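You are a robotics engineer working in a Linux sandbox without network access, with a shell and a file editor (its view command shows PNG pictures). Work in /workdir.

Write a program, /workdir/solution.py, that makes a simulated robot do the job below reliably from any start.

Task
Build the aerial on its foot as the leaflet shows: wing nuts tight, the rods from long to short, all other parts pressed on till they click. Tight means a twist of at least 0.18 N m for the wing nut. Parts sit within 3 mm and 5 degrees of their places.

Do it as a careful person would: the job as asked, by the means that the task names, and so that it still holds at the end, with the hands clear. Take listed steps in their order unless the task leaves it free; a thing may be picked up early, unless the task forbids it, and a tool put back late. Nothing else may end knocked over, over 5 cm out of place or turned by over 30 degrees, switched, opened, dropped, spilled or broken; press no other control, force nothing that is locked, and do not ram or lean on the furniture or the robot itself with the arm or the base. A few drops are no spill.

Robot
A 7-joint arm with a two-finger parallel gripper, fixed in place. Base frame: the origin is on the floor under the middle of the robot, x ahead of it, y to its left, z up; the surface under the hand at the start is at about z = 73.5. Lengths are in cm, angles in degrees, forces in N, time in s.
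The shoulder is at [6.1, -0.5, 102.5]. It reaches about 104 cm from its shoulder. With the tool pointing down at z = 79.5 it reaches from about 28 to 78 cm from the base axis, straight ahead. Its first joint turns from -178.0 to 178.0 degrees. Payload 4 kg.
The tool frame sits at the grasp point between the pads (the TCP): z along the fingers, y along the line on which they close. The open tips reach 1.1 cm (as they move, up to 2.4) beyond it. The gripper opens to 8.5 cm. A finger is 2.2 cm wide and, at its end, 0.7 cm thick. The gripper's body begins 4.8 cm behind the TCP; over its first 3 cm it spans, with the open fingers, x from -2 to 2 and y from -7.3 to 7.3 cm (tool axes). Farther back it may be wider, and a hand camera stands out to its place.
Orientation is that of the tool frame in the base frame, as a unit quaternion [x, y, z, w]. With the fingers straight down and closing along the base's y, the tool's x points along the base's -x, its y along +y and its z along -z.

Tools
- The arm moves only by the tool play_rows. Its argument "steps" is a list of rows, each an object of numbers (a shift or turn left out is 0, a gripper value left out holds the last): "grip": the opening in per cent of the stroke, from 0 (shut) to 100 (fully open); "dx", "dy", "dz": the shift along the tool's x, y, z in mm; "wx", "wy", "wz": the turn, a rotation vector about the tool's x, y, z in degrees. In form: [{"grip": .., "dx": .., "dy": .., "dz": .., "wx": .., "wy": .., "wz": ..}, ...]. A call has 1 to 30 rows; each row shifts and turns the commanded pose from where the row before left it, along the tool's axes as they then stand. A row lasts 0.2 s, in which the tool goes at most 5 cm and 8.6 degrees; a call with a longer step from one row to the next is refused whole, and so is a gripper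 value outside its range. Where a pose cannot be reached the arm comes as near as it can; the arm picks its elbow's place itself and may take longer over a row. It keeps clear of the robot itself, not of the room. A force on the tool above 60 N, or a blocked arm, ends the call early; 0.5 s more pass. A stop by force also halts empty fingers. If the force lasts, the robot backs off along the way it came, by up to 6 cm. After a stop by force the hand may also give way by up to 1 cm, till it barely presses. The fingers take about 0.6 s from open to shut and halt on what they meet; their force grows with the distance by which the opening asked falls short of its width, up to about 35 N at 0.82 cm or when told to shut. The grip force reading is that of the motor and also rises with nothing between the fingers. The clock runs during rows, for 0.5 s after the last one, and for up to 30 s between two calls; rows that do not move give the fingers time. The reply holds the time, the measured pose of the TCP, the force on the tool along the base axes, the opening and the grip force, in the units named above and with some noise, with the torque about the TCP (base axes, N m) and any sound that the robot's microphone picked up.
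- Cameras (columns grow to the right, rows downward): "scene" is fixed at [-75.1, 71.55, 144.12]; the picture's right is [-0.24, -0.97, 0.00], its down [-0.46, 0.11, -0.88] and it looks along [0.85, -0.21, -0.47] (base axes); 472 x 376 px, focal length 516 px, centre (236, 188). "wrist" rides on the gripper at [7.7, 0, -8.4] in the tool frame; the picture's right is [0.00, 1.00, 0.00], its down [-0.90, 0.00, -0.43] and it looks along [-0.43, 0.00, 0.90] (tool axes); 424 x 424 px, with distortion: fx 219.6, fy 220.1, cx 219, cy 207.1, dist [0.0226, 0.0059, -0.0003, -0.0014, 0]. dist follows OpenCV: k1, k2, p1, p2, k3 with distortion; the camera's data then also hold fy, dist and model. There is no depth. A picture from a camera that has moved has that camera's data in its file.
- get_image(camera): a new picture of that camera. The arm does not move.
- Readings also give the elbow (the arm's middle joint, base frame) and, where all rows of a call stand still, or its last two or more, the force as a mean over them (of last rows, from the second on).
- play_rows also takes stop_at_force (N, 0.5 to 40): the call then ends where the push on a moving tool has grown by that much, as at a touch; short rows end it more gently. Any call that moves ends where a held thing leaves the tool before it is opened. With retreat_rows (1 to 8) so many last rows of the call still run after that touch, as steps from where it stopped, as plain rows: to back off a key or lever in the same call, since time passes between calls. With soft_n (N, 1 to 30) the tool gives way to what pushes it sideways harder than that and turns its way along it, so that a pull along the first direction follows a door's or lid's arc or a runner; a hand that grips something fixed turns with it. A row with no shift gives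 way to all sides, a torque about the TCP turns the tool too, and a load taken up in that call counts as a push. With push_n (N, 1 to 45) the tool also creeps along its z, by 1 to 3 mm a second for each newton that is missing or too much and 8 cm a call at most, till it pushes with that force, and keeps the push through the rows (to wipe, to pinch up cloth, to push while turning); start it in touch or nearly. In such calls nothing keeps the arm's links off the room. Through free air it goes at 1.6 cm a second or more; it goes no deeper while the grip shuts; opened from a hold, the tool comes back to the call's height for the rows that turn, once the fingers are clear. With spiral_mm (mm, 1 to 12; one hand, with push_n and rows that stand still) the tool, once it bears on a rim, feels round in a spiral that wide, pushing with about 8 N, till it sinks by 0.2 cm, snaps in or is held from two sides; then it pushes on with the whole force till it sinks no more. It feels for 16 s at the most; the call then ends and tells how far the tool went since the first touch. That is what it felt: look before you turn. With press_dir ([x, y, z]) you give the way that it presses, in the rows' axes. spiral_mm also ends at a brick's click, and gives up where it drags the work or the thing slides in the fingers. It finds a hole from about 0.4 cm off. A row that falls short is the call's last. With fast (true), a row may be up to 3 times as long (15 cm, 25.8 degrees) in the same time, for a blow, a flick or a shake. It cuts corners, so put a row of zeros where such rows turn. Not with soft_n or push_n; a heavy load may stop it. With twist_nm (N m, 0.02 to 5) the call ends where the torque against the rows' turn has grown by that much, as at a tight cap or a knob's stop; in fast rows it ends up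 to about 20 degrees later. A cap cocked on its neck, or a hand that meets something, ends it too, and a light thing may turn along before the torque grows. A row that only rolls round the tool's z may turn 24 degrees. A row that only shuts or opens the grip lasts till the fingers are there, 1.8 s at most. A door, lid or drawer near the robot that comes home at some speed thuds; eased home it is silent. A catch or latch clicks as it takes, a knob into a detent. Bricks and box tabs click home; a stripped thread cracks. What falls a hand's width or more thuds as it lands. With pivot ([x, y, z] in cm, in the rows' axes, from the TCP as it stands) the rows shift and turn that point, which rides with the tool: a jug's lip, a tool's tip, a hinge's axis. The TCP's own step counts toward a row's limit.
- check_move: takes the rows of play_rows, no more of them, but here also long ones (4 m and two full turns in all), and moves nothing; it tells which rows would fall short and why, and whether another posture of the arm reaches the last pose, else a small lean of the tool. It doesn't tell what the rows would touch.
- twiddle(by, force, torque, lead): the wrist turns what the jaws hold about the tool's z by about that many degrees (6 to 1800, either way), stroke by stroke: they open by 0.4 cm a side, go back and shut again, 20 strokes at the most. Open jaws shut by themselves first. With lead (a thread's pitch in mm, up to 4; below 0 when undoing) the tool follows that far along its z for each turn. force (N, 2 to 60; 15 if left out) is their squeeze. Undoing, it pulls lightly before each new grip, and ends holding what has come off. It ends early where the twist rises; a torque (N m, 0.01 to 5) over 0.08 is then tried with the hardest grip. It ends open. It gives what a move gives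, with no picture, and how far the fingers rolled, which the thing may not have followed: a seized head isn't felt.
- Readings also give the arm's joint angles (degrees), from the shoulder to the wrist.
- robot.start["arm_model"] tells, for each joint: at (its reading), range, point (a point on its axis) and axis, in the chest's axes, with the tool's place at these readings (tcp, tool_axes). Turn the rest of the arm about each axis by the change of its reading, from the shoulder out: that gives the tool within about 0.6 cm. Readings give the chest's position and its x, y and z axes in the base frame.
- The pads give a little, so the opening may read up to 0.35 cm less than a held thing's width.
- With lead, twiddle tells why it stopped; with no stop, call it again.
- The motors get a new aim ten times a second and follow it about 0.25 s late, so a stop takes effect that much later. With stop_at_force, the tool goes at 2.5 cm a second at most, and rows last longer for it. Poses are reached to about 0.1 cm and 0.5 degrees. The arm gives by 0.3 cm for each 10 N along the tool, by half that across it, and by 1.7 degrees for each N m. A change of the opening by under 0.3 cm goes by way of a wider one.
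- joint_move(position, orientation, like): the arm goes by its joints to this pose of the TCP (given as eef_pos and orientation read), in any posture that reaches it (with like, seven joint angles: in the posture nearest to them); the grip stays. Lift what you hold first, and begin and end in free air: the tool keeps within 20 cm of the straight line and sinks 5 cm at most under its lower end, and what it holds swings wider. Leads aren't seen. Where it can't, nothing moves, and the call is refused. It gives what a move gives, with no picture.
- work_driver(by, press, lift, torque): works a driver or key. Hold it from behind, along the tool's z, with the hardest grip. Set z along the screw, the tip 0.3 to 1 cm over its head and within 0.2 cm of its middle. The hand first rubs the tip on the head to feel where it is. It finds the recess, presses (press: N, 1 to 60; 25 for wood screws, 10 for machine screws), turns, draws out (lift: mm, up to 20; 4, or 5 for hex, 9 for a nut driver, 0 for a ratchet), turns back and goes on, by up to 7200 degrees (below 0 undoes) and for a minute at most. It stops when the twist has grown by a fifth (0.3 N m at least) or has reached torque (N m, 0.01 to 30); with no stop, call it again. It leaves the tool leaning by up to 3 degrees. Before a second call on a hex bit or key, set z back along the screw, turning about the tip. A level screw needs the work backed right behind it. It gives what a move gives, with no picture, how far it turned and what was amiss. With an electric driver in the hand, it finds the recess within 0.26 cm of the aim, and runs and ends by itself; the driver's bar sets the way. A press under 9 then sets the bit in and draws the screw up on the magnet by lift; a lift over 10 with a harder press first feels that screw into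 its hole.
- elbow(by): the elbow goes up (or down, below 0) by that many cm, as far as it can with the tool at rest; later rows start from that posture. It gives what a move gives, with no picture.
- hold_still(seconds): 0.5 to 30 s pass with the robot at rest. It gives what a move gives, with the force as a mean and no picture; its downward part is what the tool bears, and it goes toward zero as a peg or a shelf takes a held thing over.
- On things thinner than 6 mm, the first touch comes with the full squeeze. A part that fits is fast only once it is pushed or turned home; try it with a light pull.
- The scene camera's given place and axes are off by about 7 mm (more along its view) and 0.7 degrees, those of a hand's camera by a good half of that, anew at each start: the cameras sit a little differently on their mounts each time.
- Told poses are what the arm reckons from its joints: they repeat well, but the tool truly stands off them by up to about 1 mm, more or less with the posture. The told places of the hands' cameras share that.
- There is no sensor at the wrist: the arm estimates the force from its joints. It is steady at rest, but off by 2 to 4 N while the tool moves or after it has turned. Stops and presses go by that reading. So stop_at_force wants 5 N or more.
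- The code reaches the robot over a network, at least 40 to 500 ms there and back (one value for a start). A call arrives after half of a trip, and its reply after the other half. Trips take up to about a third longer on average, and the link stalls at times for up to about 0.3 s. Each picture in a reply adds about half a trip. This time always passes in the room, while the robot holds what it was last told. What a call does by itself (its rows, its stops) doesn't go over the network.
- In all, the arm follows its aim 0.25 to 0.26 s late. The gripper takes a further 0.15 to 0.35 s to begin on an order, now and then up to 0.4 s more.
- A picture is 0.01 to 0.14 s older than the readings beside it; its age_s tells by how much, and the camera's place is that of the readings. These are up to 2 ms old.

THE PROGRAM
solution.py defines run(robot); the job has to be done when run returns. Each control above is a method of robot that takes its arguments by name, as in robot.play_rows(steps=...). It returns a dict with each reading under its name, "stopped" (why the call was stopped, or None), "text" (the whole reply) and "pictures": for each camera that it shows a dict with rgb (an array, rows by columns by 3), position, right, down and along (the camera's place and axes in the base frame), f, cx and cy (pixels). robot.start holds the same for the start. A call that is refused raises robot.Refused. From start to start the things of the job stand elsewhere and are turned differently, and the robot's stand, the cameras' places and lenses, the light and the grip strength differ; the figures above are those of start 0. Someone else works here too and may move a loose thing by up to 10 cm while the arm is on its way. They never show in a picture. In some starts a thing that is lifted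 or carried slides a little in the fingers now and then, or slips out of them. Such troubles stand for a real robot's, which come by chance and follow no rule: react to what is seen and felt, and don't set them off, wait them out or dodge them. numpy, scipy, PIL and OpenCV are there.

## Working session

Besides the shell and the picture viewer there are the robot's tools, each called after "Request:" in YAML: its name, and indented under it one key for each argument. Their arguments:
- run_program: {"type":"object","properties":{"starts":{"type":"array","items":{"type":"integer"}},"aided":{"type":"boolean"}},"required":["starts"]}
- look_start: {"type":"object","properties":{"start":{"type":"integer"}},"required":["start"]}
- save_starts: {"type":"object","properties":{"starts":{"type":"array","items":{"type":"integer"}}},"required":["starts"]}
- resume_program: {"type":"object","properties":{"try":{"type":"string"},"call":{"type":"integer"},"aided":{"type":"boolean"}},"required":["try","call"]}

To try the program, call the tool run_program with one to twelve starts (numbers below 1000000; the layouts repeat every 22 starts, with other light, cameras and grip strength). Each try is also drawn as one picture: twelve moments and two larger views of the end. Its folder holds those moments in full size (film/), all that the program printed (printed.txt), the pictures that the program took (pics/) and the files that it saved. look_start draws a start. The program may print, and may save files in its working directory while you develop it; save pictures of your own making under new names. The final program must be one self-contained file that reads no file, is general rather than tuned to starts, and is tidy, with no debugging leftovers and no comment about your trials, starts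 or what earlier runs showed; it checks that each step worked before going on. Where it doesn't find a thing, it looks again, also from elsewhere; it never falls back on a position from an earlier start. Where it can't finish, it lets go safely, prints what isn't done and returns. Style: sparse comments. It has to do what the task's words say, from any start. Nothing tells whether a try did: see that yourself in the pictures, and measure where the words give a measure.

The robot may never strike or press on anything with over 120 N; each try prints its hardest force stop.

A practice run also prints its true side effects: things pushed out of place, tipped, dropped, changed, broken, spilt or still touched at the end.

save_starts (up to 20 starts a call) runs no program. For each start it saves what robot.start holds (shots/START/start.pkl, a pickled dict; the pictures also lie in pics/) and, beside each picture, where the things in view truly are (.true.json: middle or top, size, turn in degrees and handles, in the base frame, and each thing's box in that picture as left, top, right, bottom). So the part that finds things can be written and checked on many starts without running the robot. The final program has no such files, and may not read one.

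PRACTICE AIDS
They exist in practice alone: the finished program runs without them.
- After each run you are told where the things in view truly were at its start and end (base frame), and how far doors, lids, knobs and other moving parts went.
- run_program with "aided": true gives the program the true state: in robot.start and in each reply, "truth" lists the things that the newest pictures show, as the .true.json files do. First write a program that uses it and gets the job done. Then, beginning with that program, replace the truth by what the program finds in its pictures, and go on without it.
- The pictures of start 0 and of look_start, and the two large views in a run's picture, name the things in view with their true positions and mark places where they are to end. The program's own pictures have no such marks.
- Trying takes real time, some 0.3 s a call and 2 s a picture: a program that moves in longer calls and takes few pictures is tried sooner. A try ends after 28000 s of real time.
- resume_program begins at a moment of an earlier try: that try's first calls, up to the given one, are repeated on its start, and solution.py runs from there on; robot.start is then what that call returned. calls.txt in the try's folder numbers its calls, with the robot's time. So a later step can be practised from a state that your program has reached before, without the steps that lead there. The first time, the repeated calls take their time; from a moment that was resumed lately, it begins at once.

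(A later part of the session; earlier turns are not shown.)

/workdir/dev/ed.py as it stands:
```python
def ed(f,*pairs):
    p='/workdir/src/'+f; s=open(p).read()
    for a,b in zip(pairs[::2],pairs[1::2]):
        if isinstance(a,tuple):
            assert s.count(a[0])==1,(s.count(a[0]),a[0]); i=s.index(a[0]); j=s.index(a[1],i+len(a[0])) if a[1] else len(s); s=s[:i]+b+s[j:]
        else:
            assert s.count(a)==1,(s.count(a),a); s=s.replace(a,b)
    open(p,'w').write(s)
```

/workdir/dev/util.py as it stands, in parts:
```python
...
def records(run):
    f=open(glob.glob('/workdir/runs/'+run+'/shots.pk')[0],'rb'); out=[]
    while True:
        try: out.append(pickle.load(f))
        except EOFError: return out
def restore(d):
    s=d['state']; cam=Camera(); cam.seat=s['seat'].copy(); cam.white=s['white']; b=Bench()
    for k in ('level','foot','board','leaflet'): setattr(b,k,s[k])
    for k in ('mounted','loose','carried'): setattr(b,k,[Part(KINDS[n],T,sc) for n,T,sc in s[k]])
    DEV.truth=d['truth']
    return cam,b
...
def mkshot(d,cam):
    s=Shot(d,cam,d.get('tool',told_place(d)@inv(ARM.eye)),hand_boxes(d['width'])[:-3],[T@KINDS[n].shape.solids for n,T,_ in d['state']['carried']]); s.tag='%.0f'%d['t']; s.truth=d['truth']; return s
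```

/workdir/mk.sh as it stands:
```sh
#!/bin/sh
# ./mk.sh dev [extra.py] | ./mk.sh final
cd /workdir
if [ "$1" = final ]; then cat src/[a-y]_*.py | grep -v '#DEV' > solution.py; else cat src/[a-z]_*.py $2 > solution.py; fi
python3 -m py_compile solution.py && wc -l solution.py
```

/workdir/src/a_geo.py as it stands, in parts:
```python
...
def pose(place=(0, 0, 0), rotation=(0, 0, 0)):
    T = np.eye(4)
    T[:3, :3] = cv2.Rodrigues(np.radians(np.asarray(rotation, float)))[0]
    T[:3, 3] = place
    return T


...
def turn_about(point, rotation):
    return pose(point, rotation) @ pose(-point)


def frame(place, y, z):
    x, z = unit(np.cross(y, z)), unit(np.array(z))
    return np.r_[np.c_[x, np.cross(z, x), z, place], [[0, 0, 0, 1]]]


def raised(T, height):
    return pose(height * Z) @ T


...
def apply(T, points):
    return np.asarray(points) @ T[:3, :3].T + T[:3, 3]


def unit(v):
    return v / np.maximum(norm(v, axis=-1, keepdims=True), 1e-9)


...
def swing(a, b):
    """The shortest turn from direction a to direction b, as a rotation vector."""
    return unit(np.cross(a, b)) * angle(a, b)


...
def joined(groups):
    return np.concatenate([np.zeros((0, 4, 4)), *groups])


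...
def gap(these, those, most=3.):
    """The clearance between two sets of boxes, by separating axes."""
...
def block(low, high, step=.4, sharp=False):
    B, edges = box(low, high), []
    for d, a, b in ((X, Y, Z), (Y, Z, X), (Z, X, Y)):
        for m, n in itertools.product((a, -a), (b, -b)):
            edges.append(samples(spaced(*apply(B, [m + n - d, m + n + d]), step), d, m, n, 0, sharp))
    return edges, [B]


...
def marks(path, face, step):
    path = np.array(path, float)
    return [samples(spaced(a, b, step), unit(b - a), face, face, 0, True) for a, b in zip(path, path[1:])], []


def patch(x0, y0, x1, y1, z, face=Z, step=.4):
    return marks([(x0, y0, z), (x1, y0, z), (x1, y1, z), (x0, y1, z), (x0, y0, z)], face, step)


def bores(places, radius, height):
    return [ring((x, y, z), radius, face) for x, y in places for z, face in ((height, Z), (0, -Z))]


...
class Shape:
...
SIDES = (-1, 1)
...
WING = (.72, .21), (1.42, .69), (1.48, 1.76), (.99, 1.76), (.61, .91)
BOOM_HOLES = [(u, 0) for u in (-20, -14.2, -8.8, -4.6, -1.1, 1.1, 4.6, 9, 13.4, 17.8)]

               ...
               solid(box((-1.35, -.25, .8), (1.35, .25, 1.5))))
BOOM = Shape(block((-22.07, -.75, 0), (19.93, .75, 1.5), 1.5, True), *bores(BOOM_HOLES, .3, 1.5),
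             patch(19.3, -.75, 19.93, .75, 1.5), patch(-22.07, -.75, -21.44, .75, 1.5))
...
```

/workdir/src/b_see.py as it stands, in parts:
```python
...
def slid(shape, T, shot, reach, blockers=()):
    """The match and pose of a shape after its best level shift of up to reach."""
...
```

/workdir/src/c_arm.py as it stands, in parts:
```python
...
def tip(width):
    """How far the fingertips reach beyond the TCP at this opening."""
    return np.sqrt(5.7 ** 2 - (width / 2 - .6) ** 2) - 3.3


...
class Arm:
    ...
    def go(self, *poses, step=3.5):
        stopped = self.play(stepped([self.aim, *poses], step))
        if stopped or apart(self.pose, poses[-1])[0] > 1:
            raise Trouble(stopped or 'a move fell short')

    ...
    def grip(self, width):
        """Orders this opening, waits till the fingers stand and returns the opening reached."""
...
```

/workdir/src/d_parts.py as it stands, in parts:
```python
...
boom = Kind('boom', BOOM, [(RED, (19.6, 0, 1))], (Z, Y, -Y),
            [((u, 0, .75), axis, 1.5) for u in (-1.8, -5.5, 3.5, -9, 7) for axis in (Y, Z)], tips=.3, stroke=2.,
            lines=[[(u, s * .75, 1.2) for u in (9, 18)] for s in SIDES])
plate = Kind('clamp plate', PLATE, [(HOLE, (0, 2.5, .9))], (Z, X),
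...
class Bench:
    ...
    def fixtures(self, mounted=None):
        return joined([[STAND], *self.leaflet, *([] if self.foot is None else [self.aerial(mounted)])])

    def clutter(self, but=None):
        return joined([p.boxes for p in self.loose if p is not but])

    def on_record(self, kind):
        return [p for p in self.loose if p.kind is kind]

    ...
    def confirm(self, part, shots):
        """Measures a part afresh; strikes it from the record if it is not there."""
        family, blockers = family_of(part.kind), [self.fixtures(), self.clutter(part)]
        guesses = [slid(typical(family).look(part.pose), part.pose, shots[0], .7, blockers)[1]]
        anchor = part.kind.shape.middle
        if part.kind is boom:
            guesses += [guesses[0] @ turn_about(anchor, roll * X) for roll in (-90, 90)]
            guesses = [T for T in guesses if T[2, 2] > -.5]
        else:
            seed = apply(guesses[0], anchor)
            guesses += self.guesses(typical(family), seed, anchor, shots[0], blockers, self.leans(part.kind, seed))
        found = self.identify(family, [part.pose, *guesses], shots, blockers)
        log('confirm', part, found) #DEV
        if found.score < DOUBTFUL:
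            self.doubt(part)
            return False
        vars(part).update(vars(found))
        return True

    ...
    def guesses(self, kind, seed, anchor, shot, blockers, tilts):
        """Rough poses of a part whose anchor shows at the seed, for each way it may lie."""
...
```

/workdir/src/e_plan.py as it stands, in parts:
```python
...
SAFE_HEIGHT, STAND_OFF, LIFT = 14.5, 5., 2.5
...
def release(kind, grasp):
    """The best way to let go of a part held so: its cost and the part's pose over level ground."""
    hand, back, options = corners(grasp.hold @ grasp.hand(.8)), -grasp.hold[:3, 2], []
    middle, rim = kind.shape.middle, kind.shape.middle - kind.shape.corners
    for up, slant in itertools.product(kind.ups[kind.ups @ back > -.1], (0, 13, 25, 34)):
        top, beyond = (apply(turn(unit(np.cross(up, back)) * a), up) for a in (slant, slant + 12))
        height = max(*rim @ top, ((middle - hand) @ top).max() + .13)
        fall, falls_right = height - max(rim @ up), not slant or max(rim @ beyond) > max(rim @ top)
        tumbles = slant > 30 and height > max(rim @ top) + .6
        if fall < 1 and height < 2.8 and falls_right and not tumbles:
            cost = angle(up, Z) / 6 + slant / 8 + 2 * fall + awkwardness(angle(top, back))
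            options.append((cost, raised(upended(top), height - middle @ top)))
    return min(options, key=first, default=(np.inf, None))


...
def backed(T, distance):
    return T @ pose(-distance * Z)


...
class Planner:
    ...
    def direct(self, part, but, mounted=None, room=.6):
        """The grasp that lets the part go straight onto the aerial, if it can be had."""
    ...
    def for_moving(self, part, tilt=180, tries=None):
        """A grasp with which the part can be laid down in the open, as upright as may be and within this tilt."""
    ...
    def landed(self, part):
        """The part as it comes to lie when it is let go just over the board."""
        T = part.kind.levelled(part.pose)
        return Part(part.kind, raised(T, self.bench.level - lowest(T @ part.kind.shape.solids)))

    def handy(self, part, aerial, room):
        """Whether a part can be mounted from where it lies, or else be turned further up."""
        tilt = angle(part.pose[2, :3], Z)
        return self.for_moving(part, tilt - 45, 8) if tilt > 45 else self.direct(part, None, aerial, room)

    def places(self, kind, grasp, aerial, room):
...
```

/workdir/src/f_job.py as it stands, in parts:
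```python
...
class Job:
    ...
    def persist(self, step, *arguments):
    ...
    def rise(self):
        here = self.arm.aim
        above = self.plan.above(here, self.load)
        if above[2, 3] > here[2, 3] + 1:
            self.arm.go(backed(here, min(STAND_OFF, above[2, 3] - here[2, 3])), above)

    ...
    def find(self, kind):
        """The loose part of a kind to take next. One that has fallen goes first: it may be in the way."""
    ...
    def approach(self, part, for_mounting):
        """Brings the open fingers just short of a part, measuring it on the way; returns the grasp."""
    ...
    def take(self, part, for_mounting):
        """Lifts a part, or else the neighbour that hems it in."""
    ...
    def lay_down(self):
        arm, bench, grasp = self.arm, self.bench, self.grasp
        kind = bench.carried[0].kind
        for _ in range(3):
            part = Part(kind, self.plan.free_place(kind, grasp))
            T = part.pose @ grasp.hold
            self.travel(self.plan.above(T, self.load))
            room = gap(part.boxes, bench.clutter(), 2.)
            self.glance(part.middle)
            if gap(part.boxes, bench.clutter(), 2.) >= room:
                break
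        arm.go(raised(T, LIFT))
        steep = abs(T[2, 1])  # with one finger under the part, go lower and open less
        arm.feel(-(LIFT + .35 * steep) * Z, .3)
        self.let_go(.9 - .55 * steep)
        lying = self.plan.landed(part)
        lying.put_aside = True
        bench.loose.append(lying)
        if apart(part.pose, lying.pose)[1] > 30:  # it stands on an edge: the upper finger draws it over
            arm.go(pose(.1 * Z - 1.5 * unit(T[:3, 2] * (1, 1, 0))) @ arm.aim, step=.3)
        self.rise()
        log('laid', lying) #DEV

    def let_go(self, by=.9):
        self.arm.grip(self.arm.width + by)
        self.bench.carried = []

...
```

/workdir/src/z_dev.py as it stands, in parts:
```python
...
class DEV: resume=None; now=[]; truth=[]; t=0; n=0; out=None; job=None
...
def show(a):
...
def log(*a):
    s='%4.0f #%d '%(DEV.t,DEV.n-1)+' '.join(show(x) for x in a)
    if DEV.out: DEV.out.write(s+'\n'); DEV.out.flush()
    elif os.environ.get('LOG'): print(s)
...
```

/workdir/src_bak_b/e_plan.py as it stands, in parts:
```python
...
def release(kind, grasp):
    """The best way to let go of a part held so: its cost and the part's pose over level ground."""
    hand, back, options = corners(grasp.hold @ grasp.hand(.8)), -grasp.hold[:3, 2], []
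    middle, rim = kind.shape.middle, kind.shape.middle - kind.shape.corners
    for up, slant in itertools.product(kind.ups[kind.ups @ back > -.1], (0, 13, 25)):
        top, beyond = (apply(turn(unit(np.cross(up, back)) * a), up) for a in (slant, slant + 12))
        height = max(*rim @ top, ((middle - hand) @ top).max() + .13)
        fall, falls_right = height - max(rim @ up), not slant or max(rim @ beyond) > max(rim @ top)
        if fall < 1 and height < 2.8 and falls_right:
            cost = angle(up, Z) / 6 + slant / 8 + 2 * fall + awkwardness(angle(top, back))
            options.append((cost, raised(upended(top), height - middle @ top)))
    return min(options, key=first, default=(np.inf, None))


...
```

```bash
cd /workdir && grep -hE "take|laid|confirm|SPOILED|UPRIGHT|FAIL|TROU|search <boom" runs/030_start*/log.txt | cut -c1-150
```

```text
  73 #15 search <boom 0.81 (43.5,19.7) t0 e0.04,0.01,0.03 y0>
  90 #17 confirm <boom 0.81 (43.5,19.7) t0 e0.04,0.01,0.03 y0> <boom 0.79 (43.5,19.7) t0 e0.04,0.01,0.04 y0>
  94 #18 confirm <boom 0.79 (43.5,19.7) t0 e0.04,0.01,0.04 y0> <boom 0.81 (43.6,19.7) t0 e0.06,0.01,0.04 y0>
  94 #18 take <boom 0.81 (43.6,19.7) t0 e0.06,0.01,0.04 y0> move 1.50 3.90 0.00 [29 32 .80 108 -.40 40 -73]
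 101 #18 TROUBLE stopped in row 5: the held thing left the tool; the commanded pose is now the measured one
 113 #22 search <boom 0.69 (44.8,20.7) t90 e0.05,0.04,0.03 y-0 T90>
 123 #24 confirm <boom 0.69 (44.8,20.7) t90 e0.05,0.04,0.03 y-0 T90> <boom 0.46 (44.8,20.7) t90 e0.00,0.03,0.03 y-0 T90>
 127 #25 confirm <boom 0.46 (44.8,20.7) t90 e0.00,0.03,0.03 y-0 T90> <boom 0.46 (44.8,20.7) t90 e0.01,0.03,0.03 y-0 T90>
 127 #25 take <boom 0.46 (44.8,20.7) t90 e0.01,0.03,0.03 y-0 T90> move 1.50 3.90 0.00 [29 34 .70 106 -.50 40 -74]
 142 #26 laid <boom 1.00 (38.4,26.3) t90 e-6.44,5.63,0.03 y-0 T90>
 142 #26 SPOILED
 146 #28 confirm <boom 1.00 (38.4,26.3) t90 e-0.04,0.03,0.03 y-0 T90> <boom 0.74 (38.4,26.4) t90 e0.02,0.05,0.03 y-0 T90>
 150 #29 confirm <boom 0.74 (38.4,26.4) t90 e0.02,0.05,0.03 y-0 T90> <boom 0.77 (38.4,26.3) t90 e0.05,0.03,0.03 y-0 T90>
 156 #31 confirm <boom 0.77 (38.4,26.3) t90 e0.05,0.03,0.03 y-0 T90> <boom 0.73 (38.5,26.3) t90 e0.06,0.04,0.03 y-0 T90>
 159 #32 confirm <boom 0.73 (38.5,26.3) t90 e0.06,0.04,0.03 y-0 T90> <boom 0.77 (38.6,26.2) t90 e0.17,-0.08,0.03 y-0 T90>
 159 #32 take <boom 0.77 (38.6,26.2) t90 e0.17,-0.08,0.03 y-0 T90> move 1.50 3.90 0.00 [41 31 1.00 110 -.60 39 -85]
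 180 #33 laid <boom 1.00 (31.7,46.8) t0 e-8.97,8.68,-14.77 y0 T146>
 196 #34 confirm <boom 1.00 (31.7,46.8) t0 e0.53,-0.82,0.03 y0 T90> <boom 0.35 (31.1,47.6) t90 e-0.08,-0.04,0.03 y-0 T90>
 196 #34 TROUBLE the boom is not where it was seen
 207 #35 search <boom 0.41 (31.1,47.6) t90 e-0.10,-0.02,0.03 y-0 T90>
 243 #46 search <boom 0.63 (31.2,47.6) t90 e-0.00,0.02,0.03 y-0 T90>
 251 #48 confirm <boom 0.63 (31.2,47.6) t90 e-0.00,0.02,0.03 y-0 T90> <boom 0.26 (31.6,48.0) t90 e0.42,0.45,0.03 y-0 T90>
 251 #48 TROUBLE the boom is not where it was seen
 256 #49 search <boom 0.40 (31.2,47.6) t90 e-0.04,-0.02,0.03 y-0 T90>
 276 #56 search <boom 0.40 (31.2,47.6) t90 e-0.04,-0.02,0.03 y-0 T90>
 284 #58 confirm <boom 0.40 (31.2,47.6) t90 e-0.04,-0.02,0.03 y-0 T90> <boom 0.25 (31.7,48.1) t90 e0.46,0.49,0.03 y-0 T90>
 284 #58 TROUBLE the boom is not where it was seen
 321 #70 search <boom 0.61 (31.2,47.6) t90 e-0.00,0.04,0.03 y-0 T90>
 328 #72 confirm <boom 0.61 (31.2,47.6) t90 e-0.00,0.04,0.03 y-0 T90> <boom 0.68 (31.6,48.0) t90 e0.43,0.45,0.04 y-0 T90>
 332 #73 confirm <boom 0.68 (31.6,48.0) t90 e0.43,0.45,0.04 y-0 T90> <boom 0.73 (31.6,48.1) t90 e0.44,0.47,0.04 y-0 T90>
 337 #75 confirm <boom 0.73 (31.6,48.1) t90 e0.44,0.47,0.04 y-0 T90> <boom 0.66 (31.7,48.1) t90 e0.47,0.49,0.03 y-0 T90>
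 340 #76 confirm <boom 0.66 (31.7,48.1) t90 e0.47,0.49,0.03 y-0 T90> <boom 0.73 (31.7,48.1) t90 e0.48,0.51,0.03 y-0 T90>
 340 #76 take <boom 0.73 (31.7,48.1) t90 e0.48,0.51,0.03 y-0 T90> move 1.50 3.90 0.00 [61 45 -1.10 81 1.10 54 -18]
 368 #77 laid <boom 1.00 (30.2,45.3) t0 e-0.98,-2.34,0.03 y0 T90>
 374 #78 confirm <boom 1.00 (30.2,45.3) t0 e0.12,-1.24,0.03 y0 T90> <boom 0.66 (29.1,45.4) t88 e-1.01,-1.07,0.28 y-0 T90>
 378 #79 confirm <boom 0.66 (29.1,45.4) t88 e-1.01,-1.07,0.28 y-0 T90> <boom 0.74 (28.9,45.4) t83 e-1.21,-1.07,0.06 y-0 T90>
 385 #81 confirm <boom 0.74 (28.9,45.4) t83 e-1.21,-1.07,0.06 y-0 T90> <boom 0.35 (29.9,46.3) t90 e-0.23,-0.18,0.03 y-0 T90>
 385 #81 TROUBLE the boom is not where it was seen
 391 #83 search <boom 0.63 (30.1,46.5) t90 e-0.04,-0.00,0.03 y-0 T90>
 395 #85 confirm <boom 0.63 (30.1,46.5) t90 e-0.04,-0.00,0.03 y-0 T90> <boom 0.30 (30.6,47.0) t90 e0.45,0.47,0.03 y-0 T90>
 395 #85 TROUBLE the boom is not where it was seen
 402 #87 search <boom 0.46 (30.3,45.9) t110 e0.16,-0.60,-0.71 y-0 T90>
 407 #89 search <boom 0.39 (30.1,46.5) t90 e-0.04,-0.01,0.03 y-0 T90>
 418 #93 search <boom 0.39 (30.1,46.5) t90 e-0.04,-0.01,0.03 y-0 T90>
 427 #95 confirm <boom 0.39 (30.1,46.5) t90 e-0.04,-0.01,0.03 y-0 T90> <boom 0.27 (30.5,46.9) t90 e0.43,0.44,0.03 y-0 T90>
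 427 #95 TROUBLE the boom is not where it was seen
 433 #97 search <boom 0.38 (30.0,46.5) t90 e-0.06,-0.05,0.03 y-0 T90>
 449 #103 search <boom 0.38 (30.0,46.5) t90 e-0.07,-0.05,0.03 y-0 T90>
 458 #105 confirm <boom 0.38 (30.0,46.5) t90 e-0.07,-0.05,0.03 y-0 T90> <boom 0.29 (30.5,47.0) t90 e0.40,0.45,0.03 y-0 T90>
 458 #105 TROUBLE the boom is not where it was seen
 464 #107 search <boom 0.38 (30.1,46.5) t90 e-0.03,-0.01,0.03 y-0 T90>
 469 #109 search <boom 0.37 (30.1,46.5) t90 e-0.02,0.01,0.03 y-0 T90>
 480 #113 search <boom 0.59 (30.1,46.5) t90 e0.01,0.03,0.03 y-0 T90>
 490 #115 confirm <boom 0.59 (30.1,46.5) t90 e0.01,0.03,0.03 y-0 T90> <boom 0.26 (30.5,46.9) t90 e0.40,0.44,0.03 y-0 T90>
 490 #115 TROUBLE the boom is not where it was seen
 490 #115 FAIL
 496 #117 search <boom 0.36 (30.1,45.9) t108 e-0.00,-0.64,-0.66 y0 T90>
 512 #123 search <boom 0.36 (30.1,46.5) t90 e-0.01,0.02,0.03 y-0 T90>
 520 #125 confirm <boom 0.36 (30.1,46.5) t90 e-0.01,0.02,0.03 y-0 T90> <boom 0.27 (30.5,47.0) t90 e0.43,0.46,0.03 y-0 T90>
 520 #125 TROUBLE the boom is not where it was seen
 524 #126 search <boom 0.36 (30.1,46.5) t90 e0.01,0.04,0.03 y-0 T90>
 544 #133 search <boom 0.36 (30.1,46.5) t90 e-0.04,-0.01,0.03 y-0 T90>
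 552 #135 confirm <boom 0.36 (30.1,46.5) t90 e-0.04,-0.01,0.03 y-0 T90> <boom 0.30 (30.5,46.9) t90 e0.40,0.42,0.03 y-0 T90>
 552 #135 TROUBLE the boom is not where it was seen
 559 #137 search <boom 0.36 (30.4,46.4) t100 e0.27,-0.11,-0.59 y-0 T90>
 564 #139 search <boom 0.36 (30.1,46.6) t90 e0.01,0.05,0.03 y-0 T90>
 577 #143 search <boom 0.54 (30.1,46.5) t90 e0.00,0.03,0.03 y-0 T90>
 586 #145 confirm <boom 0.54 (30.1,46.5) t90 e0.00,0.03,0.03 y-0 T90> <boom 0.68 (30.5,47.0) t90 e0.44,0.47,0.03 y-0 T90>
 589 #146 confirm <boom 0.68 (30.5,47.0) t90 e0.44,0.47,0.03 y-0 T90> <boom 0.73 (30.5,47.0) t90 e0.44,0.47,0.04 y-0 T90>
 589 #146 take <boom 0.73 (30.5,47.0) t90 e0.44,0.47,0.04 y-0 T90> move 1.50 3.90 0.00 [62 43 -1.40 88 1.50 50 -19]
 609 #147 laid <boom 1.00 (26.1,38.6) t90 e-4.00,-7.95,0.03 y90 T90>
 609 #147 SPOILED
 622 #149 confirm <boom 1.00 (26.1,38.6) t90 e0.50,-0.45,0.03 y-0 T90> <boom 0.71 (26.3,38.3) t90 e0.75,-0.68,0.03 y-0 T90>
 626 #150 confirm <boom 0.71 (26.3,38.3) t90 e0.75,-0.68,0.03 y-0 T90> <boom 0.76 (26.7,38.0) t90 e1.07,-0.99,0.03 y-0 T90>
 631 #152 confirm <boom 0.76 (26.7,38.0) t90 e1.07,-0.99,0.03 y-0 T90> <boom 0.68 (25.5,39.2) t90 e-0.12,0.18,0.03 y-0 T90>
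 635 #153 confirm <boom 0.68 (25.5,39.2) t90 e-0.12,0.18,0.03 y-0 T90> <boom 0.73 (25.5,39.2) t90 e-0.12,0.19,0.03 y-0 T90>
 635 #153 take <boom 0.73 (25.5,39.2) t90 e-0.12,0.19,0.03 y-0 T90> move 1.50 3.90 0.00 [64 34 -1.40 105 1.30 42 69]
 655 #154 laid <boom 1.00 (31.7,46.8) t0 e0.53,-0.82,0.03 y0 T90>
 662 #155 confirm <boom 1.00 (31.7,46.8) t0 e0.93,-0.62,0.03 y0 T90> <boom 0.31 (31.9,46.4) t90 e1.08,-0.98,0.03 y-0 T90>
 662 #155 TROUBLE the boom is not where it was seen
 708 #167 search <boom 0.64 (30.8,47.4) t90 e-0.03,0.01,0.03 y-0 T90>
 716 #169 confirm <boom 0.64 (30.8,47.4) t90 e-0.03,0.01,0.03 y-0 T90> <boom 0.35 (30.7,47.4) t90 e-0.11,-0.05,0.03 y-0 T90>
 716 #169 TROUBLE the boom is not where it was seen
 721 #170 search <boom 0.36 (30.9,47.0) t102 e0.08,-0.37,-0.62 y-0 T90>
 739 #177 search <boom 0.36 (30.9,47.0) t102 e0.08,-0.37,-0.62 y-0 T90>
 748 #179 confirm <boom 0.36 (30.9,47.0) t102 e0.08,-0.37,-0.62 y-0 T90> <boom 0.51 (30.7,47.4) t90 e-0.06,0.03,0.04 y-0 T90>
 753 #180 confirm <boom 0.51 (30.7,47.4) t90 e-0.06,0.03,0.04 y-0 T90> <boom 0.54 (30.7,47.4) t90 e-0.06,0.03,0.04 y-0 T90>
 760 #182 confirm <boom 0.54 (30.7,47.4) t90 e-0.06,0.03,0.04 y-0 T90> <boom 0.65 (30.9,47.6) t90 e0.12,0.19,0.03 y-0 T90>
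 763 #183 confirm <boom 0.65 (30.9,47.6) t90 e0.12,0.19,0.03 y-0 T90> <boom 0.73 (31.0,47.6) t90 e0.16,0.23,0.03 y-0 T90>
 763 #183 take <boom 0.73 (31.0,47.6) t90 e0.16,0.23,0.03 y-0 T90> move 1.50 3.90 0.00 [61 44 -1.20 83 1.10 53 -18]
 785 #184 laid <boom 1.00 (31.7,46.8) t0 e0.93,-0.62,0.03 y0 T90>
 792 #185 confirm <boom 1.00 (31.7,46.8) t0 e0.83,-0.42,0.03 y0 T90> <boom 0.15 (31.3,47.7) t0 e0.35,0.47,0.03 y0 T90>
 792 #185 TROUBLE the boom is not where it was seen
 808 #188 search <boom 0.37 (31.0,46.6) t78 e0.10,-0.59,-1.17 y-0 T90>
 824 #193 search <boom 0.37 (31.0,46.6) t78 e0.10,-0.59,-1.17 y-0 T90>
 835 #195 confirm <boom 0.37 (31.0,46.6) t78 e0.10,-0.59,-1.17 y-0 T90> <boom 0.66 (30.9,47.2) t90 e-0.03,0.02,0.03 y0 T90>
 841 #196 confirm <boom 0.66 (30.9,47.2) t90 e-0.03,0.02,0.03 y0 T90> <boom 0.71 (30.9,47.2) t90 e-0.04,0.04,0.03 y0 T90>
 846 #198 confirm <boom 0.71 (30.9,47.2) t90 e-0.04,0.04,0.03 y0 T90> <boom 0.67 (31.1,47.5) t90 e0.25,0.34,0.03 y0 T90>
 849 #199 confirm <boom 0.67 (31.1,47.5) t90 e0.25,0.34,0.03 y0 T90> <boom 0.74 (31.1,47.5) t90 e0.24,0.33,0.03 y0 T90>
 849 #199 take <boom 0.74 (31.1,47.5) t90 e0.24,0.33,0.03 y0 T90> move 1.50 3.90 0.00 [61 44 -1.20 82 .90 54 -17]
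 880 #200 laid <boom 1.00 (30.2,45.3) t0 e0.12,-1.24,0.03 y0 T90>
 886 #201 confirm <boom 1.00 (30.2,45.3) t0 e0.32,-0.94,0.03 y0 T90> <boom 0.64 (29.1,45.4) t93 e-0.76,-0.78,0.30 y0 T90>
 890 #202 confirm <boom 0.64 (29.1,45.4) t93 e-0.76,-0.78,0.30 y0 T90> <boom 0.73 (29.1,45.6) t97 e-0.76,-0.59,0.07 y-0 T90>
 897 #204 confirm <boom 0.73 (29.1,45.6) t97 e-0.76,-0.59,0.07 y-0 T90> <boom 0.45 (29.9,46.3) t90 e-0.03,0.05,0.03 y-0 T90>
 900 #205 confirm <boom 0.45 (29.9,46.3) t90 e-0.03,0.05,0.03 y-0 T90> <boom 0.47 (29.9,46.2) t90 e-0.02,0.05,0.03 y-0 T90>
 900 #205 take <boom 0.47 (29.9,46.2) t90 e-0.02,0.05,0.03 y-0 T90> move 1.50 3.90 0.00 [64 41 1.40 90 -1.30 50 -17]
 928 #206 laid <boom 1.00 (31.7,46.8) t0 e0.83,-0.42,0.03 y0 T90>
 944 #207 confirm <boom 1.00 (31.7,46.8) t0 e0.63,-0.72,0.03 y0 T90> <boom 0.12 (31.3,47.7) t0 e0.16,0.24,0.03 y-0 T90>
 944 #207 TROUBLE the boom is not where it was seen
 954 #208 search <boom 0.37 (30.9,48.2) t69 e-0.21,0.65,-0.68 y1 T90>
 957 #209 search <boom 0.36 (30.6,47.1) t90 e-0.46,-0.40,0.03 y-0 T90>
 963 #211 search <boom 0.36 (31.1,47.5) t90 e-0.01,0.05,0.03 y-0 T90>
 976 #215 search <boom 0.49 (31.1,47.5) t90 e-0.01,0.04,0.03 y-0 T90>
 986 #217 confirm <boom 0.49 (31.1,47.5) t90 e-0.01,0.04,0.03 y-0 T90> <boom 0.32 (31.1,47.5) t90 e-0.04,0.00,0.03 y-0 T90>
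 986 #217 TROUBLE the boom is not where it was seen
 994 #219 search <boom 0.36 (30.4,46.9) t90 e-0.65,-0.59,0.03 y-0 T90>
1012 #225 search <boom 0.49 (31.1,47.5) t90 e-0.00,0.05,0.02 y-0 T90>
1021 #227 confirm <boom 0.49 (31.1,47.5) t90 e-0.00,0.05,0.02 y-0 T90> <boom 0.31 (31.2,47.7) t90 e0.15,0.19,0.03 y-0 T90>
1021 #227 TROUBLE the boom is not where it was seen
1027 #228 search <boom 0.36 (31.1,47.5) t90 e-0.02,0.00,0.03 y0 T90>
1046 #235 search <boom 0.36 (31.1,47.5) t90 e-0.02,0.00,0.03 y0 T90>
1054 #237 confirm <boom 0.36 (31.1,47.5) t90 e-0.02,0.00,0.03 y0 T90> <boom 0.30 (31.0,47.4) t90 e-0.10,-0.07,0.04 y-0 T90>
1054 #237 TROUBLE the boom is not where it was seen
1061 #239 search <boom 0.36 (31.1,47.6) t90 e0.04,0.07,0.03 y-0 T90>
1079 #245 search <boom 0.36 (31.1,47.5) t90 e-0.00,0.03,0.03 y-0 T90>
1089 #247 confirm <boom 0.36 (31.1,47.5) t90 e-0.00,0.03,0.03 y-0 T90> <boom 0.24 (31.6,48.0) t0 e0.48,0.53,0.03 y-0 T90>
1089 #247 TROUBLE the boom is not where it was seen
1089 #247 FAIL
  71 #14 search <boom 0.79 (34.8,3.1) t0 e0.06,0.05,0.04 y0>
  89 #16 confirm <boom 0.79 (34.8,3.1) t0 e0.06,0.05,0.04 y0> <boom 0.80 (34.8,3.1) t0 e0.06,-0.01,0.04 y0>
  92 #17 confirm <boom 0.80 (34.8,3.1) t0 e0.06,-0.01,0.04 y0> <boom 0.83 (34.8,3.1) t0 e0.07,-0.00,0.03 y0>
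  92 #17 take <boom 0.83 (34.8,3.1) t0 e0.07,-0.00,0.03 y0> move 1.50 3.90 0.00 [7.50 20 .60 132 -.80 27 84]
 113 #18 laid <boom 1.00 (48.4,25.2) t90 e-6.31,10.74,-14.86 y0 T56>
 113 #18 SPOILED
 118 #20 confirm <boom 1.00 (48.4,25.2) t90 e-0.31,0.44,0.04 y0 T90> <boom 0.33 (48.2,24.6) t90 e-0.50,-0.23,0.04 y-0 T90>
 118 #20 TROUBLE the boom is not where it was seen
 122 #21 search <boom 0.46 (48.7,24.9) t90 e0.04,0.12,0.04 y-0 T90>
 127 #23 search <boom 0.46 (48.7,24.9) t90 e0.04,0.12,0.04 y-0 T90>
 130 #24 search <boom 0.36 (48.2,24.6) t90 e-0.50,-0.19,0.04 y-0 T90>
 139 #28 search <boom 0.55 (48.7,24.9) t90 e0.04,0.12,0.04 y-0 T90>
 149 #30 confirm <boom 0.55 (48.7,24.9) t90 e0.04,0.12,0.04 y-0 T90> <boom 0.46 (48.8,24.9) t90 e0.07,0.10,0.03 y-0 T90>
 152 #31 confirm <boom 0.46 (48.8,24.9) t90 e0.07,0.10,0.03 y-0 T90> <boom 0.47 (48.8,24.9) t90 e0.07,0.10,0.03 y-0 T90>
 159 #33 confirm <boom 0.47 (48.8,24.9) t90 e0.07,0.10,0.03 y-0 T90> <boom 0.73 (48.8,24.9) t90 e0.07,0.10,0.04 y-0 T90>
 162 #34 confirm <boom 0.73 (48.8,24.9) t90 e0.07,0.10,0.04 y-0 T90> <boom 0.80 (48.3,24.6) t90 e-0.41,-0.15,0.04 y-0 T90>
 162 #34 take <boom 0.80 (48.3,24.6) t90 e-0.41,-0.15,0.04 y-0 T90> move 1.50 3.90 0.00 [29 40 -1.50 92 1.20 48 -1.20]
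 183 #35 laid <boom 1.00 (45.2,23.7) t0 e-3.49,-1.13,0.04 y0 T90>
 195 #36 confirm <boom 1.00 (45.2,23.7) t0 e0.01,-1.03,0.04 y0 T90> <boom 0.34 (45.4,24.8) t90 e0.18,0.08,0.04 y-0 T90>
 195 #36 TROUBLE the boom is not where it was seen
 206 #37 search <boom 0.51 (44.6,24.4) t90 e-0.55,-0.27,0.04 y-0 T90>
 210 #39 confirm <boom 0.51 (44.6,24.4) t90 e-0.55,-0.27,0.04 y-0 T90> <boom 0.54 (45.2,24.7) t90 e-0.00,0.02,0.04 y-0 T90>
 214 #40 confirm <boom 0.54 (45.2,24.7) t90 e-0.00,0.02,0.04 y-0 T90> <boom 0.53 (45.2,24.7) t90 e-0.00,0.03,0.04 y-0 T90>
 220 #42 confirm <boom 0.53 (45.2,24.7) t90 e-0.00,0.03,0.04 y-0 T90> <boom 0.73 (45.1,24.7) t90 e-0.13,-0.02,0.14 y-0 T90>
 223 #43 confirm <boom 0.73 (45.1,24.7) t90 e-0.13,-0.02,0.14 y-0 T90> <boom 0.78 (44.5,24.4) t90 e-0.68,-0.33,0.05 y-0 T90>
 223 #43 take <boom 0.78 (44.5,24.4) t90 e-0.68,-0.33,0.05 y-0 T90> move 1.50 3.90 0.01 [32 36 -.20 99 .20 45 -2.40]
 244 #44 laid <boom 1.00 (45.2,23.7) t0 e0.01,-1.03,0.04 y0 T90>
 256 #45 confirm <boom 1.00 (45.2,23.7) t0 e-0.19,-1.23,0.04 y0 T90> <boom 0.49 (45.4,24.9) t90 e-0.00,0.02,0.04 y0 T90>
 268 #46 confirm <boom 0.49 (45.4,24.9) t90 e-0.00,0.02,0.04 y0 T90> <boom 0.77 (44.9,24.7) t94 e-0.49,-0.15,-0.11 y0 T90>
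 274 #48 confirm <boom 0.77 (44.9,24.7) t94 e-0.49,-0.15,-0.11 y0 T90> <boom 0.30 (45.9,25.3) t90 e0.49,0.35,0.04 y0 T90>
 274 #48 TROUBLE the boom is not where it was seen
 278 #49 search <boom 0.37 (45.4,25.0) t90 e-0.04,0.05,0.04 y0 T90>
 302 #56 search <boom 0.54 (45.4,25.0) t90 e-0.03,0.09,0.03 y0 T90>
 310 #58 confirm <boom 0.54 (45.4,25.0) t90 e-0.03,0.09,0.03 y0 T90> <boom 0.47 (45.4,24.9) t90 e-0.01,0.05,0.04 y0 T90>
 314 #59 confirm <boom 0.47 (45.4,24.9) t90 e-0.01,0.05,0.04 y0 T90> <boom 0.49 (45.4,25.0) t87 e-0.02,0.08,0.05 y0 T90>
 319 #61 confirm <boom 0.49 (45.4,25.0) t87 e-0.02,0.08,0.05 y0 T90> <boom 0.51 (45.4,25.0) t90 e-0.02,0.06,0.04 y0 T90>
 322 #62 confirm <boom 0.51 (45.4,25.0) t90 e-0.02,0.06,0.04 y0 T90> <boom 0.54 (45.4,25.0) t90 e-0.04,0.06,0.04 y0 T90>
 322 #62 take <boom 0.54 (45.4,25.0) t90 e-0.04,0.06,0.04 y0 T90> move 1.50 3.90 0.06 [32 37 .30 98 -.30 45 -1.80]
 343 #63 laid <boom 1.00 (45.2,23.7) t0 e-0.19,-1.23,0.04 y0 T90>
 355 #64 confirm <boom 1.00 (45.2,23.7) t0 e0.41,-0.83,0.04 y0 T90> <boom 0.37 (45.1,24.7) t90 e0.25,0.18,0.04 y-0 T90>
 366 #65 confirm <boom 0.37 (45.1,24.7) t90 e0.25,0.18,0.04 y-0 T90> <boom 0.78 (44.3,24.3) t86 e-0.50,-0.16,-0.08 y-0 T90>
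 372 #67 confirm <boom 0.78 (44.3,24.3) t86 e-0.50,-0.16,-0.08 y-0 T90> <boom 0.43 (44.7,24.5) t90 e-0.15,-0.04,0.04 y-0 T90>
 375 #68 confirm <boom 0.43 (44.7,24.5) t90 e-0.15,-0.04,0.04 y-0 T90> <boom 0.74 (43.9,24.1) t87 e-0.89,-0.40,0.08 y-0 T90>
 375 #68 take <boom 0.74 (43.9,24.1) t87 e-0.89,-0.40,0.08 y-0 T90> move 1.50 3.90 3.34 [32 36 .50 100 -.10 44 -2.20]
 397 #69 laid <boom 1.00 (45.2,23.7) t0 e0.41,-0.83,0.04 y0 T90>
 409 #70 confirm <boom 1.00 (45.2,23.7) t0 e-0.29,-1.33,0.04 y0 T90> <boom 0.47 (45.5,25.1) t90 e0.03,0.06,0.04 y0 T90>
 420 #71 confirm <boom 0.47 (45.5,25.1) t90 e0.03,0.06,0.04 y0 T90> <boom 0.79 (45.5,25.1) t87 e0.02,0.08,0.04 y-0 T90>
 427 #73 confirm <boom 0.79 (45.5,25.1) t87 e0.02,0.08,0.04 y-0 T90> <boom 0.54 (45.6,25.0) t90 e0.06,0.05,0.04 y-0 T90>
 430 #74 confirm <boom 0.54 (45.6,25.0) t90 e0.06,0.05,0.04 y-0 T90> <boom 0.55 (45.6,25.1) t90 e0.07,0.07,0.04 y-0 T90>
 430 #74 take <boom 0.55 (45.6,25.1) t90 e0.07,0.07,0.04 y-0 T90> move 1.50 3.90 0.17 [32 37 .10 97 -.10 46 -2.10]
 452 #75 laid <boom 1.00 (45.2,23.7) t0 e-0.29,-1.33,0.04 y0 T90>
 464 #76 confirm <boom 1.00 (45.2,23.7) t0 e0.61,-0.83,0.04 y0 T90> <boom 0.34 (44.9,24.7) t90 e0.35,0.24,0.04 y-0 T90>
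 464 #76 TROUBLE the boom is not where it was seen
 477 #78 search <boom 0.38 (44.6,24.6) t90 e0.04,0.11,0.04 y-0 T90>
 482 #80 search <boom 0.37 (44.6,24.6) t90 e0.03,0.14,0.03 y-0 T90>
 494 #84 search <boom 0.53 (44.6,24.6) t90 e0.03,0.13,0.03 y-0 T90>
 503 #86 confirm <boom 0.53 (44.6,24.6) t90 e0.03,0.13,0.03 y-0 T90> <boom 0.50 (44.6,24.6) t90 e0.02,0.08,0.04 y-0 T90>
 506 #87 confirm <boom 0.50 (44.6,24.6) t90 e0.02,0.08,0.04 y-0 T90> <boom 0.51 (44.6,24.6) t90 e0.02,0.09,0.04 y-0 T90>
 511 #89 confirm <boom 0.51 (44.6,24.6) t90 e0.02,0.09,0.04 y-0 T90> <boom 0.75 (45.2,24.9) t90 e0.57,0.42,0.04 y-0 T90>
 514 #90 confirm <boom 0.75 (45.2,24.9) t90 e0.57,0.42,0.04 y-0 T90> <boom 0.80 (45.0,24.8) t90 e0.36,0.31,0.04 y-0 T90>
 514 #90 take <boom 0.80 (45.0,24.8) t90 e0.36,0.31,0.04 y-0 T90> move 1.50 3.90 0.00 [32 37 .20 99 -.30 45 -2.20]
 536 #91 laid <boom 1.00 (45.2,23.7) t0 e0.61,-0.83,0.04 y0 T90>
 549 #92 confirm <boom 1.00 (45.2,23.7) t0 e0.21,0.47,0.04 y0 T180> <boom 0.66 (45.1,23.2) t0 e0.06,0.04,0.04 y-0 T180>
 552 #93 confirm <boom 0.66 (45.1,23.2) t0 e0.06,0.04,0.04 y-0 T180> <boom 0.84 (45.0,23.3) t0 e0.04,0.07,0.03 y-0 T180>
 552 #93 UPRIGHT <boom 0.84 (45.0,23.3) t0 e0.04,0.07,0.03 y-0 T180>
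 566 #95 confirm <boom 0.84 (45.0,23.3) t0 e0.04,0.07,0.03 y-0 T180> <boom 0.84 (45.0,23.3) t0 e0.04,0.06,0.04 y-0 T180>
 569 #96 confirm <boom 0.84 (45.0,23.3) t0 e0.04,0.06,0.04 y-0 T180> <boom 0.87 (45.0,23.3) t0 e0.05,0.06,0.04 y-0 T180>
 569 #96 take <boom 0.87 (45.0,23.3) t0 e0.05,0.06,0.04 y-0 T180> move 1.50 3.90 0.00 [30 36 -.30 100 .30 44 -1.20]
 590 #97 laid <boom 1.00 (48.4,25.2) t90 e-0.31,0.44,0.04 y0 T90>
 590 #97 SPOILED
 595 #99 confirm <boom 1.00 (48.4,25.2) t90 e0.59,-0.76,0.04 y0 T180> <boom 0.32 (49.5,27.0) t90 e1.72,1.03,0.04 y0 T180>
 595 #99 TROUBLE the boom is not where it was seen
 602 #101 search <boom 0.43 (47.9,26.1) t0 e0.08,0.10,0.04 y0 T180>
 607 #103 search <boom 0.44 (47.9,26.1) t0 e0.08,0.11,0.04 y0 T180>
 616 #107 search <boom 0.84 (47.9,26.1) t0 e0.07,0.11,0.03 y0 T180>
 626 #108 confirm <boom 0.84 (47.9,26.1) t0 e0.07,0.11,0.03 y0 T180> <boom 0.81 (47.9,26.0) t0 e0.07,0.04,0.04 y0 T180>
 629 #109 confirm <boom 0.81 (47.9,26.0) t0 e0.07,0.04,0.04 y0 T180> <boom 0.85 (47.9,26.1) t0 e0.06,0.07,0.04 y0 T180>
 629 #109 UPRIGHT <boom 0.85 (47.9,26.1) t0 e0.06,0.07,0.04 y0 T180>
```

```bash
cd /workdir && cat > /tmp/e.py <<'EOF'
exec(open('/workdir/dev/ed.py').read())
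ed('e_plan.py',
'''        tumbles = slant > 30 and height > max(rim @ top) + .6
        if fall < 1 and height < 2.8 and falls_right and not tumbles:
''','''        if fall < 1 and height < 2.8 and falls_right:
''','(0, 13, 25, 34)','(0, 13, 25)',
'''        return self.for_moving(part, tilt - 45, 8) if tilt > 45 else self.direct(part, None, aerial, room)
''','''        if tilt < 45:
            return self.direct(part, None, aerial, room)
        return part.kind is boom or self.for_moving(part, tilt - 45, 8)
''')
ed('f_job.py',
('''        lying = self.plan.landed(part)
''','''    def let_go('''),'''        part = self.plan.landed(part)
        part.put_aside = True
        bench.loose.append(part)
        if kind is boom and part.pose[2, 2] < .7:
            self.roll_over(part)
        self.rise()
        log('laid', part) #DEV

    def roll_over(self, part):
        """Rolls the boom off its side by drawing the shut fingertips across its top."""
        arm, across = self.arm, unit(self.arm.aim[:3, 1] * (1, 1, 0))
        things = joined([self.bench.fixtures(), self.bench.clutter(part)])
        way = max((across, -across), key=lambda way: gap(pose(2 * way) @ part.boxes, things))
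        T = frame(part.middle + .9 * way + (.6 + tip(0)) * Z, across, -Z)
        arm.go(backed(arm.aim, LIFT), raised(T, 1.5))
        arm.grip(0)
        arm.go(T, step=.2)
        arm.go(pose(2.3 * way) @ T, step=.2)
        part.pose = pose(1.5 * way) @ part.pose @ turn_about(boom.shape.middle, swing(Z, part.pose[2, :3]))

''')
ed('a_geo.py',
('BOOM = Shape(','PLATE = '),'''BOOM_BODY = [block((-22.07, -.75, 0), (19.93, .75, 1.5), 1.5, True),
             *[marks([(u, s * .75 - .7 * z, .75 + .75 * z - .7 * s), (u, s * .75 + .7 * z, .75 + .75 * z + .7 * s)],
                     s * Y + z * Z, .4) for u in () for s, z in ()]]
BOOM = Shape(BOOM_BODY[0], *bores(BOOM_HOLES, .3, 1.5), *[patch(u, -.75, u + .63, .75, 1.5) for u in BOOM_CAPS])
FALLEN_BOOM = Shape(BOOM_BODY[0], *[marks([(u + du, s * .75, z) for z in (0, 1.5)], s * Y, .2)
                                    for u in BOOM_CAPS for du in (0, .63) for s in SIDES])
''')
ed('a_geo.py',('BOOM_BODY = [','BOOM = Shape(BOOM_BODY[0], *bores'),'BOOM_BODY = block((-22.07, -.75, 0), (19.93, .75, 1.5), 1.5, True)\n',
'BOOM = Shape(BOOM_BODY[0], *bores','BOOM = Shape(BOOM_BODY, *bores','Shape(BOOM_BODY[0], *[marks','Shape(BOOM_BODY, *[marks','                                    for u in BOOM_CAPS for du','                                 for u in BOOM_CAPS for du',
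'BOOM_HOLES = [','BOOM_CAPS = -22.07, 19.3\nBOOM_HOLES = [')
ed('d_parts.py','''            lines=[[(u, s * .75, 1.2) for u in (9, 18)] for s in SIDES])''','''            fallen=FALLEN_BOOM, lines=[[(u, s * .75, 1.2) for u in (9, 18)] for s in SIDES])''')
EOF
python3 /tmp/e.py; cat > /tmp/t.py <<'EOF'
exec(open('/workdir/dev/util.py').read())
for run,ns in (('030_start15',(24,34,48,58,78,81,85,95,169,185,207,247)),('030_start18',(20,36,48,64,99))):
    R=records(run)
    for n in ns:
        cam,b=restore(R[n]); S=[mkshot(R[k],cam) for k in (n,n-1)]; p=b.on_record(boom)
        if not p: continue
        a=show(p[0]); print(n,b.confirm(p[0],S[:1+(p[0].pose[2,2]<.7)]),a,show(p[0]))
EOF
timeout 500 python3 /tmp/t.py
```

```text
24 True <boom 0.69 (44.8,20.7) t90 e0.05,0.04,0.03 y-0 T90> <boom 0.72 (44.8,20.7) t90 e0.02,0.00,0.03 y-0 T90>
34 True <boom 1.00 (31.7,46.8) t0 e0.53,-0.82,0.03 y0 T90> <boom 0.55 (30.4,46.8) t90 e-0.79,-0.75,0.03 y-0 T90>
48 True <boom 0.63 (31.2,47.6) t90 e-0.00,0.02,0.03 y-0 T90> <boom 0.71 (31.1,47.6) t90 e-0.06,-0.04,0.03 y-0 T90>
58 True <boom 0.40 (31.2,47.6) t90 e-0.04,-0.02,0.03 y-0 T90> <boom 0.70 (31.2,47.6) t90 e-0.03,-0.01,0.03 y-0 T90>
78 True <boom 1.00 (30.2,45.3) t0 e0.12,-1.24,0.03 y0 T90> <boom 0.51 (29.0,45.4) t90 e-1.13,-1.09,0.03 y-0 T90>
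81 True <boom 0.74 (28.9,45.4) t83 e-1.21,-1.07,0.06 y-0 T90> <boom 0.66 (29.4,45.8) t90 e-0.70,-0.65,0.03 y-0 T90>
85 True <boom 0.63 (30.1,46.5) t90 e-0.04,-0.00,0.03 y-0 T90> <boom 0.50 (30.6,47.0) t90 e0.46,0.47,0.03 y-0 T90>
95 True <boom 0.39 (30.1,46.5) t90 e-0.04,-0.01,0.03 y-0 T90> <boom 0.63 (30.1,46.5) t90 e-0.01,0.00,0.03 y-0 T90>
169 True <boom 0.64 (30.8,47.4) t90 e-0.03,0.01,0.03 y-0 T90> <boom 0.70 (30.8,47.4) t90 e-0.05,0.02,0.03 y-0 T90>
185 True <boom 1.00 (31.7,46.8) t0 e0.83,-0.42,0.03 y0 T90> <boom 0.56 (31.7,48.1) t90 e0.76,0.88,0.03 y0 T90>
207 True <boom 1.00 (31.7,46.8) t0 e0.63,-0.72,0.03 y0 T90> <boom 0.55 (30.3,46.8) t90 e-0.78,-0.69,0.03 y-0 T90>
247 True <boom 0.36 (31.1,47.5) t90 e-0.00,0.03,0.03 y-0 T90> <boom 0.70 (31.1,47.5) t90 e-0.00,0.04,0.03 y-0 T90>
20 True <boom 1.00 (48.4,25.2) t90 e-0.31,0.44,0.04 y0 T90> <boom 0.77 (48.1,24.5) t90 e-0.56,-0.26,0.04 y-0 T90>
36 True <boom 1.00 (45.2,23.7) t0 e0.01,-1.03,0.04 y0 T90> <boom 0.51 (45.4,24.8) t90 e0.15,0.06,0.04 y-0 T90>
48 True <boom 0.77 (44.9,24.7) t94 e-0.49,-0.15,-0.11 y0 T90> <boom 0.75 (44.9,24.7) t90 e-0.47,-0.21,0.04 y0 T90>
64 True <boom 1.00 (45.2,23.7) t0 e0.41,-0.83,0.04 y0 T90> <boom 0.53 (45.5,24.9) t90 e0.67,0.42,0.04 y-0 T90>
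99 True <boom 1.00 (48.4,25.2) t90 e0.59,-0.76,0.04 y0 T180> <boom 0.74 (48.5,26.4) t90 e0.71,0.44,0.04 y0 T180>
```

```bash
cd /workdir && cat > /tmp/e.py <<'EOF'
exec(open('/workdir/dev/ed.py').read())
ed('d_parts.py',
('''            guesses += [guesses[0] @ turn_about(anchor, roll * X)''','''        else:
            seed = apply(guesses[0], anchor)'''),
'''            upright = guesses[0] @ turn_about(anchor, swing(Z, guesses[0][2, :3]))
            along = [slid(BOOM, upright @ pose(u * X), shots[0], .7, blockers) for u in range(-9, 10)]
            guesses += [max(along, key=first)[1] @ turn_about(anchor, roll * X) for roll in (0, 90)]
''')
EOF
python3 /tmp/e.py; timeout 500 python3 /tmp/t.py | cut -d'>' -f2
cat > ex/x10.py <<'EOF'
def build(self):
    self.persist(self.get_bearings); self.persist(self.survey); b=self.bench; kind=boom
    for _ in range(2):
        def spoil():
            self.take(self.find(kind),False); rise=self.rise; self.rise=lambda: rise() if b.carried else 0
            try: self.lay_down()
            finally: self.rise=rise
            p=b.loose[-1]; self.roll_over(p); self.rise()
        def right():
            for _ in range(3):
                p=self.find(kind); self.approach(p,True)
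                if p.pose[2,2]>.99: log('UPRIGHT',p); self.rise(); return
                self.take(p,True); self.lay_down()
        try: self.persist(spoil); log('SPOILED'); self.persist(right)
        except Trouble: log('FAIL'); return
Job.build=build
EOF
./mk.sh dev ex/x10.py
```

```text
 <boom 0.72 (44.8,20.7) t90 e0.02,0.00,0.03 y-0 T90
 <boom 1.00 (31.7,46.8) t0 e0.53,-0.82,0.03 y0 T90
 <boom 0.71 (31.1,47.6) t90 e-0.06,-0.04,0.03 y-0 T90
 <boom 0.70 (31.2,47.6) t90 e-0.03,-0.01,0.03 y-0 T90
 <boom 0.51 (30.3,46.7) t90 e0.20,0.24,0.03 y-0 T90
 <boom 0.66 (29.4,45.8) t90 e-0.70,-0.65,0.03 y-0 T90
 <boom 0.50 (30.6,47.0) t90 e0.46,0.47,0.03 y-0 T90
 <boom 0.63 (30.1,46.5) t90 e-0.01,0.00,0.03 y-0 T90
 <boom 0.70 (30.8,47.4) t90 e-0.05,0.02,0.03 y-0 T90
 <boom 0.59 (30.1,46.5) t90 e-0.83,-0.72,0.03 y0 T90
 <boom 0.57 (30.2,46.6) t90 e-0.93,-0.85,0.03 y-0 T90
 <boom 0.70 (31.1,47.5) t90 e-0.00,0.04,0.03 y-0 T90
 <boom 0.77 (48.1,24.5) t90 e-0.56,-0.26,0.04 y-0 T90
 <boom 0.51 (41.3,22.5) t90 e-3.87,-2.24,0.04 y-0 T90
 <boom 0.75 (44.9,24.7) t90 e-0.47,-0.21,0.04 y0 T90
 <boom 0.54 (41.2,22.5) t90 e-3.60,-2.04,0.04 y-0 T90
 <boom 0.85 (47.9,26.1) t0 e0.05,0.06,0.04 y0 T180
2153 solution.py
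```

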